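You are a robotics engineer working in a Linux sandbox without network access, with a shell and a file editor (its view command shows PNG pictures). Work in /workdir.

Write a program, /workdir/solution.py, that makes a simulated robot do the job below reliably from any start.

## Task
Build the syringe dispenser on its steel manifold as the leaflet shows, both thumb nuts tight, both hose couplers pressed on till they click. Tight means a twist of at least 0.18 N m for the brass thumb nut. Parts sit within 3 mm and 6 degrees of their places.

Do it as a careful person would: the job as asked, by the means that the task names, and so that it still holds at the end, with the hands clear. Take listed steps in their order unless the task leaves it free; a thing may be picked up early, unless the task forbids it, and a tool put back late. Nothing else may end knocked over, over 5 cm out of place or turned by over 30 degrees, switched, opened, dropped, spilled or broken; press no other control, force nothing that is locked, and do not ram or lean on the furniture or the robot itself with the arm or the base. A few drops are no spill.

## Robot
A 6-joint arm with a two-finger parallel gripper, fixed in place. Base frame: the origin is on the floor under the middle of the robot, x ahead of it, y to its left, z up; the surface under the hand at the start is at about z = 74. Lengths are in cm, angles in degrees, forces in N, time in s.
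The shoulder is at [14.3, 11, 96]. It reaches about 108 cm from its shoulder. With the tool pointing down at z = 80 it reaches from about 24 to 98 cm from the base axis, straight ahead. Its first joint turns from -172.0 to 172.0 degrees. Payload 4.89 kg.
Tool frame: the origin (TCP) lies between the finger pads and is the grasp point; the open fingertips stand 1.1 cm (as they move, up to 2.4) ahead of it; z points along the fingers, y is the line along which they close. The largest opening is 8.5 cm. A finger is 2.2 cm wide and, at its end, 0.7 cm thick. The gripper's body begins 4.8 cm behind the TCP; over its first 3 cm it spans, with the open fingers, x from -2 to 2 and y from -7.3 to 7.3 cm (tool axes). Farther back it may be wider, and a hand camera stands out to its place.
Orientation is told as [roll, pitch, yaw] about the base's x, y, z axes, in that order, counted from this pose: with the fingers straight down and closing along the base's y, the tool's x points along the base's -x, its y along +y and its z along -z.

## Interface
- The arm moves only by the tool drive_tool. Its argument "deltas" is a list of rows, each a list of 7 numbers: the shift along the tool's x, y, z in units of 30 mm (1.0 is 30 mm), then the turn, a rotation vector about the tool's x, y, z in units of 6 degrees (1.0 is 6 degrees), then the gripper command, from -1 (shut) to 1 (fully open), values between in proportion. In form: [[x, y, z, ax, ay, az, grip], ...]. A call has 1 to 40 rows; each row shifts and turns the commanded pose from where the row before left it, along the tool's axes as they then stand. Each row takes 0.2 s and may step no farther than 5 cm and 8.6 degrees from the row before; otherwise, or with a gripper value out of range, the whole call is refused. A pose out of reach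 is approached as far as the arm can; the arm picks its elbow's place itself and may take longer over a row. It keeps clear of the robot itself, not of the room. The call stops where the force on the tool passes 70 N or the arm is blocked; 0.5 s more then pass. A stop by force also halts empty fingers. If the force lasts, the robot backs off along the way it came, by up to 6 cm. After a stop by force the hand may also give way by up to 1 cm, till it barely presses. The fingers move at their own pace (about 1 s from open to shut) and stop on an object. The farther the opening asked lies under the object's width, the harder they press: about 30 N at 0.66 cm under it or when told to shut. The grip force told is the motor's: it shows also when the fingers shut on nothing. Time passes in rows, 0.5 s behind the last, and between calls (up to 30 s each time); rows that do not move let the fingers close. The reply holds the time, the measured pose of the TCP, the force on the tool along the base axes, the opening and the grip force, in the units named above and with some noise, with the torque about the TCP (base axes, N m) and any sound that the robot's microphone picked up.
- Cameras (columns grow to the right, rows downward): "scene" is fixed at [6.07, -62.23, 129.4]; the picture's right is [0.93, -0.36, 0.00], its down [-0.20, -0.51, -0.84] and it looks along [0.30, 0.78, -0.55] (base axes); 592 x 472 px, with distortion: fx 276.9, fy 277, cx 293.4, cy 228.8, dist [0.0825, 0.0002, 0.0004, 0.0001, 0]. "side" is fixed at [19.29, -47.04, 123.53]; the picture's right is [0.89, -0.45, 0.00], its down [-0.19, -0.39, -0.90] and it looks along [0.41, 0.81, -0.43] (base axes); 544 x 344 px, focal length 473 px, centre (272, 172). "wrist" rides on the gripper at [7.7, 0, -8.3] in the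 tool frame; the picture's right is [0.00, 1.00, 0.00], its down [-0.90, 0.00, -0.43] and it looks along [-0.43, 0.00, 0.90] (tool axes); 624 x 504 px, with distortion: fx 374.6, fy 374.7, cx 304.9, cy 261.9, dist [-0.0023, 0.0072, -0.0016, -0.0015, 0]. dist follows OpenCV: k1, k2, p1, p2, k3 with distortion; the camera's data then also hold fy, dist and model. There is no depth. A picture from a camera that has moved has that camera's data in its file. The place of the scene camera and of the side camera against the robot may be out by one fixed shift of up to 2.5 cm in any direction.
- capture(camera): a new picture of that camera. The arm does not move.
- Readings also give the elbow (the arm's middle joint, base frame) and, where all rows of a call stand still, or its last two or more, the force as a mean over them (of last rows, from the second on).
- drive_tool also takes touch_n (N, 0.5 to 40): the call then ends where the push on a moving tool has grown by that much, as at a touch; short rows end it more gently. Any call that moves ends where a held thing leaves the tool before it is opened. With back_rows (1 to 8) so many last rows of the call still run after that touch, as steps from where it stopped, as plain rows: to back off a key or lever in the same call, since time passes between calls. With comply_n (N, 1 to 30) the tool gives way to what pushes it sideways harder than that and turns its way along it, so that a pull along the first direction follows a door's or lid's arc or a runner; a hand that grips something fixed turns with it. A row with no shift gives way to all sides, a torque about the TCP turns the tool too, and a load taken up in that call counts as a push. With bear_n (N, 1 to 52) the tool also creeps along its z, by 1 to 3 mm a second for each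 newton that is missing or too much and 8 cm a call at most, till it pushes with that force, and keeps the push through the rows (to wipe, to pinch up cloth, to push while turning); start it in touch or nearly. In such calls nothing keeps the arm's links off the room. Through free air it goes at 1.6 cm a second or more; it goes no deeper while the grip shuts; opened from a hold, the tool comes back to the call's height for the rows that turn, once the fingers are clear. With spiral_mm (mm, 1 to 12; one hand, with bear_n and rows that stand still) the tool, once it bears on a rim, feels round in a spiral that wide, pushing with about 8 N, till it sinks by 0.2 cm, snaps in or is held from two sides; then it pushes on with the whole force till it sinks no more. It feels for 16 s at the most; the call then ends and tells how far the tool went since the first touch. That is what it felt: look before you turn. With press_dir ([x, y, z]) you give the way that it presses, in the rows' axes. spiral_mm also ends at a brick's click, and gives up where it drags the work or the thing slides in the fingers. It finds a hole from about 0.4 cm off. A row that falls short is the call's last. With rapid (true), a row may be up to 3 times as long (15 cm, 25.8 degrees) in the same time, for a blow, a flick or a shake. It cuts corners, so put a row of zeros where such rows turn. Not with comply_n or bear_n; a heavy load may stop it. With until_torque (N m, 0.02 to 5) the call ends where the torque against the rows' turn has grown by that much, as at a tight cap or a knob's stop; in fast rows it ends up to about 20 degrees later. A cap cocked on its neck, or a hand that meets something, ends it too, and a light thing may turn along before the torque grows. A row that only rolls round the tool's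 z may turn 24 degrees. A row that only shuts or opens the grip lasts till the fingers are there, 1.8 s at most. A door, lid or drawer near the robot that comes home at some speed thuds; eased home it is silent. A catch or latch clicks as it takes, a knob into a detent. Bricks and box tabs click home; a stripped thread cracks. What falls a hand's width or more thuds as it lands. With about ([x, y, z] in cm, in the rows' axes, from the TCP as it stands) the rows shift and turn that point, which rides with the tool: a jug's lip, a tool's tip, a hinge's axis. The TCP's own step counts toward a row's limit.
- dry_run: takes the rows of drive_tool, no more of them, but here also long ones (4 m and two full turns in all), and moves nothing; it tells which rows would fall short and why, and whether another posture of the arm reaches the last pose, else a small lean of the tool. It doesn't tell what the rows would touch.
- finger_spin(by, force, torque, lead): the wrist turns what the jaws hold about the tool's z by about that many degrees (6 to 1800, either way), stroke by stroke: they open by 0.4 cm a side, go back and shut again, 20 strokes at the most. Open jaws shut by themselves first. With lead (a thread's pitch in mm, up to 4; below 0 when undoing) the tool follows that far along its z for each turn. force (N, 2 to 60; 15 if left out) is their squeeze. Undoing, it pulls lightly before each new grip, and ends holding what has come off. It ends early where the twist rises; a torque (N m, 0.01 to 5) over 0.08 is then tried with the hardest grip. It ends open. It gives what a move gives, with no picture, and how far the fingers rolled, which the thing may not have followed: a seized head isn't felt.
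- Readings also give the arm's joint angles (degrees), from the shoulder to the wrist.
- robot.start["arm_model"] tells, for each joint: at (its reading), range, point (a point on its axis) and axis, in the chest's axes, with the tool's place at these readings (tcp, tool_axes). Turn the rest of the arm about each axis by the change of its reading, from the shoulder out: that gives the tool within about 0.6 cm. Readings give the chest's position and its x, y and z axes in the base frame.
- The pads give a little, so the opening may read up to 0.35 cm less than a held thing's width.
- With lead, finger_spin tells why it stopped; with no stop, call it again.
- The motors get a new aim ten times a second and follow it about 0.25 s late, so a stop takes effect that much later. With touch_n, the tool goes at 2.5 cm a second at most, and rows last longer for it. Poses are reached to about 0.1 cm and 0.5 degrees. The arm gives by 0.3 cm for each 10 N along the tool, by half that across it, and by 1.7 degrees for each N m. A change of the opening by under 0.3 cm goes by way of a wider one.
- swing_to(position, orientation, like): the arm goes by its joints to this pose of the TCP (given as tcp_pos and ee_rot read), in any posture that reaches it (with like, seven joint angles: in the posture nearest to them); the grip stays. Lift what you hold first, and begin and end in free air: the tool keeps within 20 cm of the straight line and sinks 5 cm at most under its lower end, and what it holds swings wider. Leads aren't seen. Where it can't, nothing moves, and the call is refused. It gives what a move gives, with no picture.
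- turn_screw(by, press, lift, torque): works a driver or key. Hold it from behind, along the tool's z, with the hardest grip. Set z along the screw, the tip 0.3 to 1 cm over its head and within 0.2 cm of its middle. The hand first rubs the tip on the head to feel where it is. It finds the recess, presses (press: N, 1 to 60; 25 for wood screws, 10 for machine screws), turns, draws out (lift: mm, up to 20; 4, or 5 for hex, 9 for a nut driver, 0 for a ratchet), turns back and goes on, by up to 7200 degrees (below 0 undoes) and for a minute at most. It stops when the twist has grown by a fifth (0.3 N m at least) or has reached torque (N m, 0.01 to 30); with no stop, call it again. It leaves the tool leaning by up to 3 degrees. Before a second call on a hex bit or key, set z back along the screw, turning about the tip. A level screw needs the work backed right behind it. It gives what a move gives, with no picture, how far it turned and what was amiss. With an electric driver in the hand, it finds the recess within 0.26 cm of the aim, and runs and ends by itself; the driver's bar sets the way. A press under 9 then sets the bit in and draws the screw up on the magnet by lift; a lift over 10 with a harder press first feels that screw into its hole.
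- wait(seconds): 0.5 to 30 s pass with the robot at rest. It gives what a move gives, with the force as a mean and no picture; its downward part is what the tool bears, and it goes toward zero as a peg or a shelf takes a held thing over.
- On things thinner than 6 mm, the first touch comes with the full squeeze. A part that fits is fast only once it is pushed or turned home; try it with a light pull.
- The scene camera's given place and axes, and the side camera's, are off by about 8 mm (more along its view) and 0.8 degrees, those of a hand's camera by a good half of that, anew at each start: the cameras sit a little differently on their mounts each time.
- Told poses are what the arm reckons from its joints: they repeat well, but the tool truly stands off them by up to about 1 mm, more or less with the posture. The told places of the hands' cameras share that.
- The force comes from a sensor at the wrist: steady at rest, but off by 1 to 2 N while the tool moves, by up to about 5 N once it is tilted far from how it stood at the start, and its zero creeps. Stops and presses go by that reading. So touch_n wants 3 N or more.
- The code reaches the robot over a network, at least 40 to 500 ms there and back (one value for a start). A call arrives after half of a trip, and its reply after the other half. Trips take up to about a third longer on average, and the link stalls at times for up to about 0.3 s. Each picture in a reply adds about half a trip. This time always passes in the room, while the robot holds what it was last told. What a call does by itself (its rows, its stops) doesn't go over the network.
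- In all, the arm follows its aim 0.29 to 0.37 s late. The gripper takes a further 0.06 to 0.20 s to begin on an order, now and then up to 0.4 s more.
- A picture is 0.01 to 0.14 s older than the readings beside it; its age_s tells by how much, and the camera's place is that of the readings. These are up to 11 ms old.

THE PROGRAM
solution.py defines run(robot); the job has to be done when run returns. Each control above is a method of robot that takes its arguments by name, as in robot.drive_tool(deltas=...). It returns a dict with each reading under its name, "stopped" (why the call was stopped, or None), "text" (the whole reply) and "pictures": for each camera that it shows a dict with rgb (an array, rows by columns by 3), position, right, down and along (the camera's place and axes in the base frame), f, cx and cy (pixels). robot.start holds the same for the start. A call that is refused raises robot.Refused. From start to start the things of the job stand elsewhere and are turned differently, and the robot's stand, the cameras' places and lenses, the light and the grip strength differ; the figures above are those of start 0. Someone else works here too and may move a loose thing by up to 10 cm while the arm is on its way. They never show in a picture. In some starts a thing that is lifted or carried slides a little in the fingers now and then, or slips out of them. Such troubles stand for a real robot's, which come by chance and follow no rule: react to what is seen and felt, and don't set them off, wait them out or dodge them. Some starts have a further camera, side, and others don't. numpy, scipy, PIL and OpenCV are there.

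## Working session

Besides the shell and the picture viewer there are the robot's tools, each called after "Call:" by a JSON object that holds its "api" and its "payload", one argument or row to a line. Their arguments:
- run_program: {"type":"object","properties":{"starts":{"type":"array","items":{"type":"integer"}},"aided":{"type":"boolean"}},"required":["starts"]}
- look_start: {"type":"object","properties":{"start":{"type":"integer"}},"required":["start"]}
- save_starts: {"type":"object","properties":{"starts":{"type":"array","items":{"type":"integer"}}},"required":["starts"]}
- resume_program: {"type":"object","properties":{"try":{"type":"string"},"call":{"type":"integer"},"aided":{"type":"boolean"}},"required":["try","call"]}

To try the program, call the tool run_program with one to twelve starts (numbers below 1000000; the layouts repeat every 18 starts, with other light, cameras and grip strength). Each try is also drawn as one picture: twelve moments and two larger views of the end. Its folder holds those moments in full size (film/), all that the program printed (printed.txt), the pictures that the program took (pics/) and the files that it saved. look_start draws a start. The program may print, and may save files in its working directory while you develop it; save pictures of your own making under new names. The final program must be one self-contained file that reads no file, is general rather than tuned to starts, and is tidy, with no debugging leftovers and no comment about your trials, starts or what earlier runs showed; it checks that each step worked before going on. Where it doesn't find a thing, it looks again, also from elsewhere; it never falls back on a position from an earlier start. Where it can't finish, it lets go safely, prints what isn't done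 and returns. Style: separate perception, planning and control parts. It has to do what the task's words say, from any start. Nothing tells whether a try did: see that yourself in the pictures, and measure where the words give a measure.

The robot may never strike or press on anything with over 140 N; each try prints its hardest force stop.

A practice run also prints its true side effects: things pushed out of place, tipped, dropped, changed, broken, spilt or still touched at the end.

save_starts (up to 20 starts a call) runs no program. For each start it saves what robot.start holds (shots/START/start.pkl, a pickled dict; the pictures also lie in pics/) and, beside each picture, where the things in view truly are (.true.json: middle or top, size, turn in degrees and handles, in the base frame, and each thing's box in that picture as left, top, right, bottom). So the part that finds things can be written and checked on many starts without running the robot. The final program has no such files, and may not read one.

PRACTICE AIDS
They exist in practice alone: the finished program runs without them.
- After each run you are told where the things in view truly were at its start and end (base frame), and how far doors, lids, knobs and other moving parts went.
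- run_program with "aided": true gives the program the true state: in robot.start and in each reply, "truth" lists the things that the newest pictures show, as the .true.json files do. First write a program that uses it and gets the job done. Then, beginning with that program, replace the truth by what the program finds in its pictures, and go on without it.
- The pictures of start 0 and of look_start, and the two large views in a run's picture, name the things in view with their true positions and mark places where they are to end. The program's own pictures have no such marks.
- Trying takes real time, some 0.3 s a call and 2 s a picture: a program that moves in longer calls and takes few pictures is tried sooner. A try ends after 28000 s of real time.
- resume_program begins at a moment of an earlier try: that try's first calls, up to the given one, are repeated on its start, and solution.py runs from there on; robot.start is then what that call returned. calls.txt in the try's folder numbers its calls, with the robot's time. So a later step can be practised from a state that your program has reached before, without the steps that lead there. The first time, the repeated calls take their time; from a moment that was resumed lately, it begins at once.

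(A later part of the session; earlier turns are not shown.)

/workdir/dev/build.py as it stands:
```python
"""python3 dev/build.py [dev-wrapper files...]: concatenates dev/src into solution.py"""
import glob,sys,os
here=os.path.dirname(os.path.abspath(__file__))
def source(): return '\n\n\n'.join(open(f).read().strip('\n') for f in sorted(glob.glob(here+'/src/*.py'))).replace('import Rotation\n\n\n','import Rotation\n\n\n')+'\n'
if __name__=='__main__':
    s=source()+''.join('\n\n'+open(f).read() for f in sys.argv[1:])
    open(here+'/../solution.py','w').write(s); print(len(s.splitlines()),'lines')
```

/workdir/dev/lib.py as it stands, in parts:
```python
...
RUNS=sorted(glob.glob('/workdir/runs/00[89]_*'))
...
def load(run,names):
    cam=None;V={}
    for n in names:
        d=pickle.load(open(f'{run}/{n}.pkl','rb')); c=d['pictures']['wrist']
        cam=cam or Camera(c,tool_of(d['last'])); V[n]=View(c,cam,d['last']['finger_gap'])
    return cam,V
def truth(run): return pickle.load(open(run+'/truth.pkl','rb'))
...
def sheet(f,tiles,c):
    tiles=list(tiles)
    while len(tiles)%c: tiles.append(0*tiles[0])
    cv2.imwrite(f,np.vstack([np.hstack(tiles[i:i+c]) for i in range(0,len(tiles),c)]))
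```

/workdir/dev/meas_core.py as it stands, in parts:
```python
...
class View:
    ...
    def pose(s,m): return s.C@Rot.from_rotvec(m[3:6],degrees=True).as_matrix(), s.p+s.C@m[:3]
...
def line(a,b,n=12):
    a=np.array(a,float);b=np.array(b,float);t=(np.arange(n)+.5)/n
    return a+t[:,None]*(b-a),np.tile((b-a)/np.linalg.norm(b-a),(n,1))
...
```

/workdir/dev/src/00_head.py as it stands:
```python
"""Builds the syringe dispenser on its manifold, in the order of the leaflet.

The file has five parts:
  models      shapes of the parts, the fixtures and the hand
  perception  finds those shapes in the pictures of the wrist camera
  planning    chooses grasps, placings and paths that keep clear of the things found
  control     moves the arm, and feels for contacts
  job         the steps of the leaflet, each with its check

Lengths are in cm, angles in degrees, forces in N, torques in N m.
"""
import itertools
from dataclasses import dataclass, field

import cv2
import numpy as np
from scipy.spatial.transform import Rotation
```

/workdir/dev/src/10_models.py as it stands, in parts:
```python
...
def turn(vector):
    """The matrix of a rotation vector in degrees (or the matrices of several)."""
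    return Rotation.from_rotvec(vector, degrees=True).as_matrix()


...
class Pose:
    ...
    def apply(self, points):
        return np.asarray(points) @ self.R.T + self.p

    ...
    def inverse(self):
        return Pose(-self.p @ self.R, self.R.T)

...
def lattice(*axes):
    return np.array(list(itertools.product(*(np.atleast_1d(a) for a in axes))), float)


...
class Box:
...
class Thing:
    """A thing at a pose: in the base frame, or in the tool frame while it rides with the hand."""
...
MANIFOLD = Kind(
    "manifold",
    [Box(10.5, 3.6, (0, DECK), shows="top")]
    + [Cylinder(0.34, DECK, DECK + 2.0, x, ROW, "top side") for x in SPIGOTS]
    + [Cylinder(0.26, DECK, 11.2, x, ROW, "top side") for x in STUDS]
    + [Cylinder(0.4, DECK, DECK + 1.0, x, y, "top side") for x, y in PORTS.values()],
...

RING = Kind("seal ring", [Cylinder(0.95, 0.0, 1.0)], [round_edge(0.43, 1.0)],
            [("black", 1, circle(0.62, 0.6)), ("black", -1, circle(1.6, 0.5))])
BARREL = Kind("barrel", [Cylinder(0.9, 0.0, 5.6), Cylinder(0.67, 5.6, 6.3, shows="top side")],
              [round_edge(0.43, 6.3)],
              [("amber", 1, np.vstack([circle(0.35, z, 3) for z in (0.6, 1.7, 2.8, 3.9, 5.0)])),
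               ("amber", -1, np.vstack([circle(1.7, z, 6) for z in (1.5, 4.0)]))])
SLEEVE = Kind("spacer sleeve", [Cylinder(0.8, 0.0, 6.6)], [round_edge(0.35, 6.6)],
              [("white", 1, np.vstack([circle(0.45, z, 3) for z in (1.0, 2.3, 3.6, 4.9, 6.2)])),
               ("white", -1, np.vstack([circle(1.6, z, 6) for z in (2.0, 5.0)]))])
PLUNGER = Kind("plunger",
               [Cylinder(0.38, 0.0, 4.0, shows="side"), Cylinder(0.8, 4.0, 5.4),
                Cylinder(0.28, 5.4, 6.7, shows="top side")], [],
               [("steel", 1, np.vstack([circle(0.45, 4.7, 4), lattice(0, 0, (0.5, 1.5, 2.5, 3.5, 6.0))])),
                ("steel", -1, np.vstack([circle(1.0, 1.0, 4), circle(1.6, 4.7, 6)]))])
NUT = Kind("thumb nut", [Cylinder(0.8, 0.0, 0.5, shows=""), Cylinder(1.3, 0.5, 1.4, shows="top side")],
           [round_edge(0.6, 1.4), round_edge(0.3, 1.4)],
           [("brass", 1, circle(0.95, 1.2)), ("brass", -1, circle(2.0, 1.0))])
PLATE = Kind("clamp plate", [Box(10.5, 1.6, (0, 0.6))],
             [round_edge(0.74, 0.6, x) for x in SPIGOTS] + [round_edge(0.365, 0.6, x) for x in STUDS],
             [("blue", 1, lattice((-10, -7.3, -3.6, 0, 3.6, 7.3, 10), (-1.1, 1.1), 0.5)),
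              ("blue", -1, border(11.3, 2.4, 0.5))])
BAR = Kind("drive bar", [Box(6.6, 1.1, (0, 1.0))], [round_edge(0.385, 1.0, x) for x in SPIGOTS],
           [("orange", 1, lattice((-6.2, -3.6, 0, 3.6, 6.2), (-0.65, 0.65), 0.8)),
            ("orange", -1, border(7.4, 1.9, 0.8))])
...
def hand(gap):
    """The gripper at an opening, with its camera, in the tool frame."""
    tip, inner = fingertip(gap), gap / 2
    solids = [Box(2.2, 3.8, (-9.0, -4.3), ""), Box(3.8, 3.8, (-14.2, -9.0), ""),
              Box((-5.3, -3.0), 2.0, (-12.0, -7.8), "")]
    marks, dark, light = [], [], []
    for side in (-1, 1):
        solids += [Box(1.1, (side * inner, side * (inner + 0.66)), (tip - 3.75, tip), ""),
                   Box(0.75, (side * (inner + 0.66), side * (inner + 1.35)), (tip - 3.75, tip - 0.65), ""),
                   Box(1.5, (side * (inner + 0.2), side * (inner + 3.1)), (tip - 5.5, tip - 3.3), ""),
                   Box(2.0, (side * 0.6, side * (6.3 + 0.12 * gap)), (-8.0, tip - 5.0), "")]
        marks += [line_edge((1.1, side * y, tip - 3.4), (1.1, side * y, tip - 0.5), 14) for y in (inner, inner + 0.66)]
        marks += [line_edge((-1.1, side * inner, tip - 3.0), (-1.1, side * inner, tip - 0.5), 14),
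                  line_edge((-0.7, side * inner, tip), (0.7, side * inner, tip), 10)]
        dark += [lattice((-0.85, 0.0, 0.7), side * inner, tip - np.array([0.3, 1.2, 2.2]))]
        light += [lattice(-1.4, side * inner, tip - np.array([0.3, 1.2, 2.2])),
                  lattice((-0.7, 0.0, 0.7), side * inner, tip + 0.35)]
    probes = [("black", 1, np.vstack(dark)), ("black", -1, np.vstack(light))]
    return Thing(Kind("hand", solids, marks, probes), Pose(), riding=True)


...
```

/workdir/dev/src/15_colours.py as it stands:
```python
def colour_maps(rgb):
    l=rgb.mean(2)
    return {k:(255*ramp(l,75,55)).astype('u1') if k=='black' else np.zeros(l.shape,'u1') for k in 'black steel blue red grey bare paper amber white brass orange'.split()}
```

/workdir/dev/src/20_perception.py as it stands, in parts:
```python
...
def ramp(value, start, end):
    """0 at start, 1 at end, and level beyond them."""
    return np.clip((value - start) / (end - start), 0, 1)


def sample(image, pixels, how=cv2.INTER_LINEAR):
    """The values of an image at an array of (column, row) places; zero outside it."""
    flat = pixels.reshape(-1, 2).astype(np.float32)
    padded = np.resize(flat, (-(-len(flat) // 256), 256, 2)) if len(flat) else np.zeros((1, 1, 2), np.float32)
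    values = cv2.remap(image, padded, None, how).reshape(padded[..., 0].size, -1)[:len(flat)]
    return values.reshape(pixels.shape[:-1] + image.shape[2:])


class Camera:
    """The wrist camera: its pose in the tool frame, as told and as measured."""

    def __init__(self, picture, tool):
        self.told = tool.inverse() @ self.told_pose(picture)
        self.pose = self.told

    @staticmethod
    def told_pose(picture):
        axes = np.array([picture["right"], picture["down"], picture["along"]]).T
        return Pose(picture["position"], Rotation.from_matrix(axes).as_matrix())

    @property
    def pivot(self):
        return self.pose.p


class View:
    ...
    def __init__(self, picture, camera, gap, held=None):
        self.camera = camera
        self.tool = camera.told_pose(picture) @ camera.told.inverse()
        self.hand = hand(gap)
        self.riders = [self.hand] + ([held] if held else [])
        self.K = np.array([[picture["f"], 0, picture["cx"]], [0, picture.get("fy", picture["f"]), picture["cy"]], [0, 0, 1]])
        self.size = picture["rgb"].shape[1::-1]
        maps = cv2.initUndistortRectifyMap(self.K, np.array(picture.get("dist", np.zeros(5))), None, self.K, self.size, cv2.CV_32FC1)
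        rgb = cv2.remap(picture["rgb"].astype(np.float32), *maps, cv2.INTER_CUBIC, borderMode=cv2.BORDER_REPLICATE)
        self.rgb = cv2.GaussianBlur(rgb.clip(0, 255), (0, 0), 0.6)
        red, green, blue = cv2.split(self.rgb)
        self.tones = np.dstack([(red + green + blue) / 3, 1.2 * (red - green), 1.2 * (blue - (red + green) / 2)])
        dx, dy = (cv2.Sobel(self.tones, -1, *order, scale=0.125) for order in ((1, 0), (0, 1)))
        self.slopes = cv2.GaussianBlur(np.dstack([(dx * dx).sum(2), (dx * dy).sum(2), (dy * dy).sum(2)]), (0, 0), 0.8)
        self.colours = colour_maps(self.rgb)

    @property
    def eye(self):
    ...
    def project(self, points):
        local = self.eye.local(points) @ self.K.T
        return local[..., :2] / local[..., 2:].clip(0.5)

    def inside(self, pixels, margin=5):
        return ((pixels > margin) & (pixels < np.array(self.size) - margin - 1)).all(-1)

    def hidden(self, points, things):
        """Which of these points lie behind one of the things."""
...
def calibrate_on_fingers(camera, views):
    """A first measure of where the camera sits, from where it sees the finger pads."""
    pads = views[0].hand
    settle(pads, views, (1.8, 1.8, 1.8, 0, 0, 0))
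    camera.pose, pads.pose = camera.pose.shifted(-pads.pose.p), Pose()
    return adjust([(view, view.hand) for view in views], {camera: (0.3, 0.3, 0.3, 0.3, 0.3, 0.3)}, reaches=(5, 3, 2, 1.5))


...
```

View /tmp/a.png

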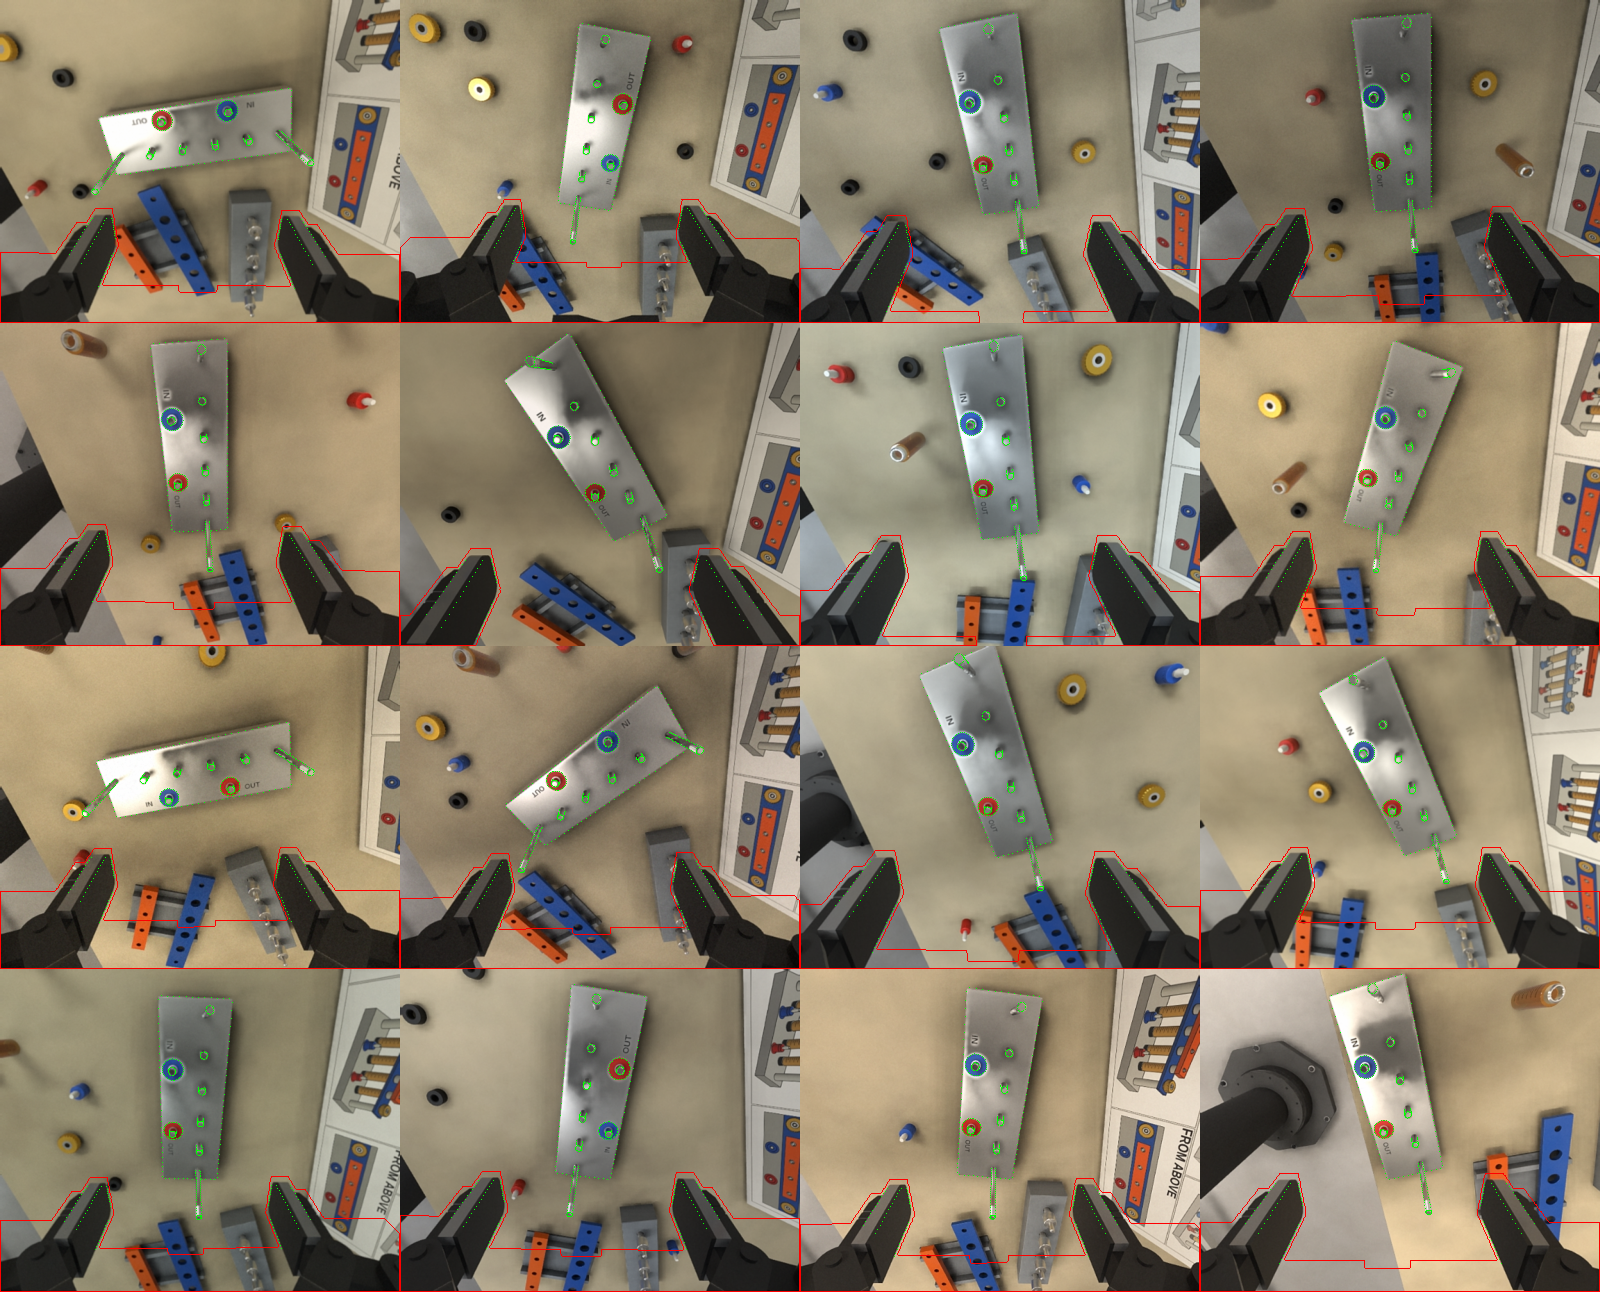

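```bash
cd /workdir/dev; python3 - <<'E'
import re
s=open('src/10_models.py').read()
s=s.replace('''    solids = [Box(2.2, 3.8, (-9.0, -4.3), ""), Box(3.8''','''    solids = [Box(2.0, 6.3 + 0.12 * gap, (-9.0, -5.3), ""), Box(3.8''')
s=s.replace('''Box(2.0, (side * 0.6, side * (6.3 + 0.12 * gap)), (-8.0, tip - 5.0), "")]''','''Box(2.0, (side * (0.7 * inner + 0.3), side * (5.6 + 0.2 * gap)), (-5.3, tip - 5.3), "")]''')
open('src/10_models.py','w').write(s)
s=open('src/20_perception.py').read()
s=s.replace("(1.8, 1.8, 1.8, 0, 0, 0)","(2.0, 1.5, 2.6, 0, 0, 0)")
open('src/20_perception.py','w').write(s)
E
cat >> lib.py <<'E'
def load_cal(run,names):
    cam,V=load(run,names); c=pickle.load(open('/workdir/dev/cal.pkl','rb'))[run]; cam.pose=Pose(c[0],c[1]); return cam,V,Thing(MANIFOLD,Pose(c[2],c[3]))
def true_things(run):
    K={'seal ring':RING,'amber barrel':BARREL,'plunger':PLUNGER,'clamp plate':PLATE,'drive bar':BAR,'spacer sleeve':SLEEVE,'brass thumb nut':NUT}
    out=[]
    for t in truth(run):
        k=K.get(t['name'])
        if k and not t['tilt']: out.append(Thing(k,Pose([*t['centre'][:2],t['foot_top_z'][0]-.08],turn(Z*t['yaw']))))
    return out
E
cat > t_col.py <<'E'
from lib import *
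S={}
names='o0 o1 o2 o3 c0 c1 c2 c3 s0 s1 s2 s3 s4 s5 s6 s7'.split()
for run in RUNS:
    cam,V,m=load_cal(run,names); T=true_things(run); tabs=[]
    for n,v in V.items():
        L=np.log(v.rgb+4); F=np.dstack([L[...,0]-L[...,1],L[...,2]-L[...,1],np.log(v.rgb.mean(2)+4)])
        P=m.pose.p+lattice(np.arange(-12,13,1.),np.arange(-30,50,1.),0); uv=v.project(P); ok=v.inside(uv)&~v.hidden(P,[m,v.hand,*T])
        if ok.sum()<50: continue
        f=sample(F,uv[ok]); t=np.median(f,0); tabs.append(t); F=F-t.astype('f4')
        S.setdefault('table',[]).append((f-t)[::10])
        for th in T+[m]:
            for i,(c,w,pts) in enumerate(th.kind.probes):
                if w<0: continue
                P=th.pose.apply(pts); uv=v.project(P); ok=v.inside(uv)&~v.hidden(P,[o for o in [m,v.hand,*T] if o is not th])
                S.setdefault(th.kind.name[-6:]+'/'+c,[]).append(sample(F,uv[ok]))
        S.setdefault('all',[]).append(F[:330].reshape(-1,3)[::40])
    tabs=np.array(tabs); print(run[-8:],np.median(tabs,0),tabs.std(0),np.exp(tabs[:,2].min()).round(),np.exp(tabs[:,2].max()).round(), sorted({t['name'] for t in truth(run)}-{'seal ring','amber barrel','plunger','clamp plate','drive bar','spacer sleeve','dispenser manifold'}))
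S={k:np.vstack(v) for k,v in S.items()}
for k,v in S.items(): print('%-14s'%k,len(v),*[np.percentile(v[:,i],[3,15,50,85,97]) for i in range(3)])
pickle.dump(S,open('/tmp/col.pkl','wb'))
A=S['all']; tiles=[]
for a,b in((0,1),(1,2),(0,2)):
    H=np.histogram2d(A[:,b],A[:,a],500,[[-2,2],[-2,2]])[0]; im=cv2.cvtColor((np.log1p(H)*45).clip(0,255).astype('u1'),cv2.COLOR_GRAY2BGR)[::-1].copy()
    for g in np.arange(-2,2,.5):
        q=int((g+2)*125); cv2.line(im,(q,0),(q,499),(0,70,0)); cv2.line(im,(0,499-q),(499,499-q),(0,70,0))
    for k,v in S.items():
        if k!='all': c=np.median(v,0); cv2.putText(im,'.'+k[:6],(int((c[a]+2)*125),int(499-(c[b]+2)*125)),0,.4,(0,255,255))
    tiles.append(im)
sheet('/tmp/a.png',tiles,3)
E
python3 t_col.py
```

```text
8_start0 [ 0.09 -0.25  4.97] [0.   0.   0.09] 113.0 155.0 []
8_start1 [ 0.08 -0.22  4.95] [0.   0.   0.09] 118.0 162.0 []
8_start2 [ 0.05 -0.16  4.93] [0.   0.   0.05] 127.0 161.0 []
8_start5 [ 0.07 -0.2   4.78] [0.   0.   0.08] 104.0 130.0 []
start201 [ 0.13 -0.24  4.98] [0.   0.   0.05] 134.0 156.0 []
start202 [ 0.09 -0.23  4.82] [0.   0.   0.07] 109.0 142.0 []
start204 [ 0.01 -0.13  5.1 ] [0.   0.   0.06] 148.0 180.0 []
start205 [ 0.11 -0.25  5.04] [0.   0.   0.06] 134.0 165.0 []
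start206 [ 0.12 -0.29  4.98] [0.02 0.04 0.07] 124.0 166.0 []
start207 [ 0.12 -0.22  4.88] [0.   0.   0.05] 118.0 140.0 []
start208 [ 0.06 -0.17  5.09] [0.   0.   0.05] 147.0 177.0 []
start209 [ 0.08 -0.22  5.06] [0.   0.   0.06] 149.0 175.0 []
start210 [ 0.05 -0.22  4.88] [0.   0.   0.05] 125.0 150.0 []
start211 [ 0.07 -0.17  4.94] [0.   0.01 0.08] 112.0 158.0 []
start212 [ 0.12 -0.23  5.09] [0.   0.   0.07] 146.0 182.0 ['brass thumb nut']
start214 [ 0.12 -0.23  5.26] [0.   0.   0.07] 167.0 211.0 []
table          27403 [-0.11 -0.06  0.    0.01  0.02] [-0.03 -0.01 -0.    0.15  0.21] [-0.52 -0.2  -0.    0.11  0.18]
l ring/black   4437 [-0.09 -0.07 -0.05 -0.02  0.03] [0.   0.08 0.14 0.18 0.2 ] [-2.19 -1.65 -1.3  -1.07 -0.86]
barrel/amber   7550 [-0.    0.13  0.31  0.37  0.41] [-0.52 -0.47 -0.37 -0.08  0.09] [-0.83 -0.73 -0.6  -0.34 -0.04]
lunger/steel   4745 [-0.12 -0.11 -0.07 -0.04 -0.01] [0.04 0.12 0.17 0.21 0.22] [-0.49 -0.36 -0.2  -0.    0.15]
 plate/blue    1915 [-0.71 -0.66 -0.57 -0.51 -0.47] [0.73 0.77 0.8  0.83 0.86] [-0.58 -0.52 -0.43 -0.33 -0.2 ]
ve bar/orange  1248 [0.61 0.68 0.72 0.75 0.77] [-0.82 -0.75 -0.65 -0.53 -0.44] [-0.4  -0.34 -0.24 -0.14 -0.02]
sleeve/white   2492 [-0.08 -0.06 -0.06 -0.05 -0.04] [0.1  0.11 0.13 0.15 0.17] [-0.22 -0.02  0.13  0.28  0.43]
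nifold/blue    1225 [-0.67 -0.62 -0.53 -0.26 -0.09] [0.25 0.56 0.81 0.86 0.89] [-0.56 -0.46 -0.35 -0.21  0.2 ]
nifold/red     1234 [0.04 0.57 1.1  1.23 1.29] [-0.03 -0.    0.04  0.11  0.17] [-0.66 -0.56 -0.44 -0.25  0.18]
nifold/steel   3218 [-0.55 -0.07 -0.06 -0.05  1.14] [0.03 0.15 0.16 0.17 0.82] [-0.47 -0.23  0.04  0.13  0.33]
all            1317888 [-0.11 -0.07 -0.    0.01  0.02] [-0.03 -0.01  0.01  0.18  0.22] [-0.56 -0.16  0.04  0.17  0.3 ]
mb nut/brass   40 [-0.12 -0.05  0.1   0.15  0.17] [-0.79 -0.77 -0.6  -0.43 -0.21] [-0.27 -0.14 -0.02  0.13  0.25]
```

View /tmp/a.png

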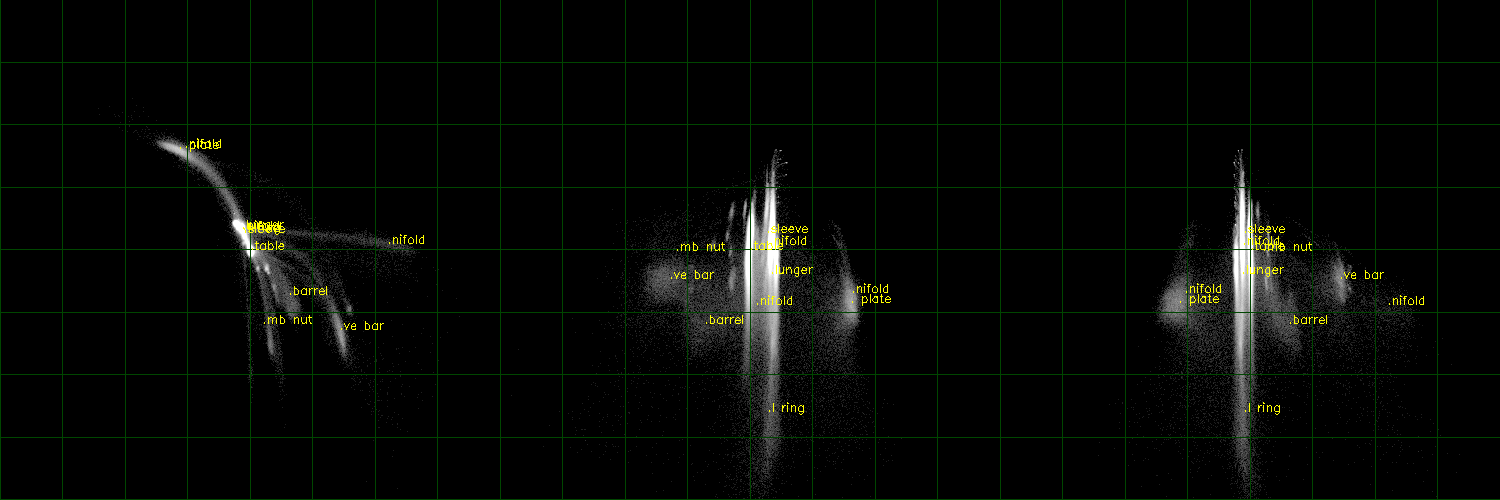

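```bash
cd /workdir/dev; rm src/15_colours.py; python3 - <<'E'
s=open('src/20_perception.py').read()
s=s.replace('''class Camera:
    """The wrist camera: its pose in the tool frame, as told and as measured."""

    def __init__(self, picture, tool):
        self.told = tool.inverse() @ self.told_pose(picture)
        self.pose = self.told
''','''def band(value, low, high, soft):
    return ramp(value, low - soft, low + soft) * ramp(value, high + soft, high - soft)


def tint_of(rgb):
    """Red and blue against green, which light and shade leave unchanged."""
    logs = np.log(rgb + 4)
    return logs[..., ::2] - logs[..., 1:2]


def table_tint(views):
    """The tint of the table: the yellowest one that fills a good share of the pictures."""
    tints = np.vstack([tint_of(view.rgb[::3, ::3])[view.tones[::3, ::3, 0] > 70] for view in views])
    counts = np.histogram2d(*tints.T, bins=160, range=[(-0.8, 0.8)] * 2)[0]
    share = cv2.boxFilter(counts / len(tints), -1, (5, 5), normalize=False)
    peaks = np.argwhere((share == cv2.dilate(share, np.ones((7, 7)))) & (share >= min(0.1, share.max())))
    peak = peaks[np.argmax(peaks[:, 0] - peaks[:, 1])] / 100 - 0.795
    return np.median(tints[(abs(tints - peak) < 0.04).all(1)], axis=0)


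def colour_maps(rgb, tint):
    """For each colour name, how well each pixel fits it (0 to 255), judged against the table."""
    u, v = cv2.split(tint_of(rgb) - tint.astype(np.float32))
    depth, hue = np.hypot(u, v), np.degrees(np.arctan2(v, u))
    level = np.log(rgb.mean(2) + 4)
    level -= np.median(level[depth < 0.04]) if (depth < 0.04).mean() > 0.02 else 5.0
    cool = 5.0 * v - 2.1 * u
    neutral = band(cool, 0.5, 2.0, 0.12) * ramp(abs(0.92 * u + 0.38 * v), 0.12, 0.07)
    maps = {"bare": ramp(depth, 0.1, 0.06) * ramp(level, -1.0, -0.7),
            "black": ramp(level, -0.65, -0.95) * ramp(depth, 0.45, 0.3),
            "steel": neutral * ramp(level, -0.9, -0.7),
            "grey": neutral * ramp(cool, 0.75, 1.0) * band(level, -1.1, 0.0, 0.12),
            "white": neutral * ramp(level - 0.8 * (cool - 0.8), -0.35, -0.1),
            "paper": band(cool, 0.35, 1.5, 0.1) * ramp(level, -0.15, 0.05),
            "blue": ramp(cool, 2.2, 3.4),
            "red": ramp(depth, 0.3, 0.6) * band(hue, -18, 25, 6),
            "orange": ramp(depth, 0.6, 0.8) * band(hue, -55, -22, 5),
            "amber": band(depth, 0.13, 0.8, 0.05) * band(hue, -63, -5, 5) * ramp(level, 0.1, -0.1),
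            "brass": ramp(depth, 0.15, 0.3) * band(hue, -115, -66, 4)}
    return {name: (255 * fit).astype(np.uint8) for name, fit in maps.items()}


class Camera:
    """The wrist camera: its pose in the tool frame, as told and as measured, and its colour cast."""

    def __init__(self, picture, tool):
        self.told = tool.inverse() @ self.told_pose(picture)
        self.pose = self.told
        self.table_tint = None
''')
s=s.replace('''        self.colours = colour_maps(self.rgb)

''','''
    @functools.cached_property
    def colours(self):
        return colour_maps(self.rgb, self.camera.table_tint)

''')
open('src/20_perception.py','w').write(s)
s=open('src/00_head.py').read().replace("import itertools","import functools\nimport itertools"); open('src/00_head.py','w').write(s)
s=open('lib.py').read()
s=s.replace("    return cam,V\n","    cam.table_tint=table_tint(list(V.values())[:4])\n    return cam,V\n",1); open('lib.py','w').write(s)
E
cat > t_col2.py <<'E'
from lib import *
tiles=[]
P=dict(bare=(60,70,70),black=(255,0,255),grey=(140,140,0),white=(255,255,255),blue=(255,0,0),red=(0,0,255),orange=(0,128,255),amber=(0,255,0),brass=(0,255,255))
for run in RUNS:
    cam,V,m=load_cal(run,'o0 o1 o2 o3 s6'.split()); v=V['s6']; print(run[-8:],cam.table_tint.round(3),end='; ')
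    im=sum(v.colours[k][...,None]/255*np.array(c) for k,c in P.items()).clip(0,255).astype('u1')
    tiles.append(cv2.resize(im[:400],(400,256),interpolation=cv2.INTER_AREA))
sheet('/tmp/a.png',tiles,4)
E
python3 t_col2.py
```

```text
8_start0 [ 0.09 -0.25]; 8_start1 [ 0.08 -0.22]; 8_start2 [ 0.05 -0.16]; 8_start5 [ 0.08 -0.2 ]; start201 [ 0.12 -0.24]; start202 [ 0.09 -0.23]; start204 [ 0.01 -0.13]; start205 [ 0.11 -0.25]; start206 [ 0.12 -0.29]; start207 [ 0.12 -0.22]; start208 [ 0.06 -0.17]; start209 [ 0.08 -0.22]; start210 [ 0.05 -0.22]; start211 [ 0.07 -0.17]; start212 [ 0.12 -0.23]; start214 [ 0.12 -0.23]; 
```

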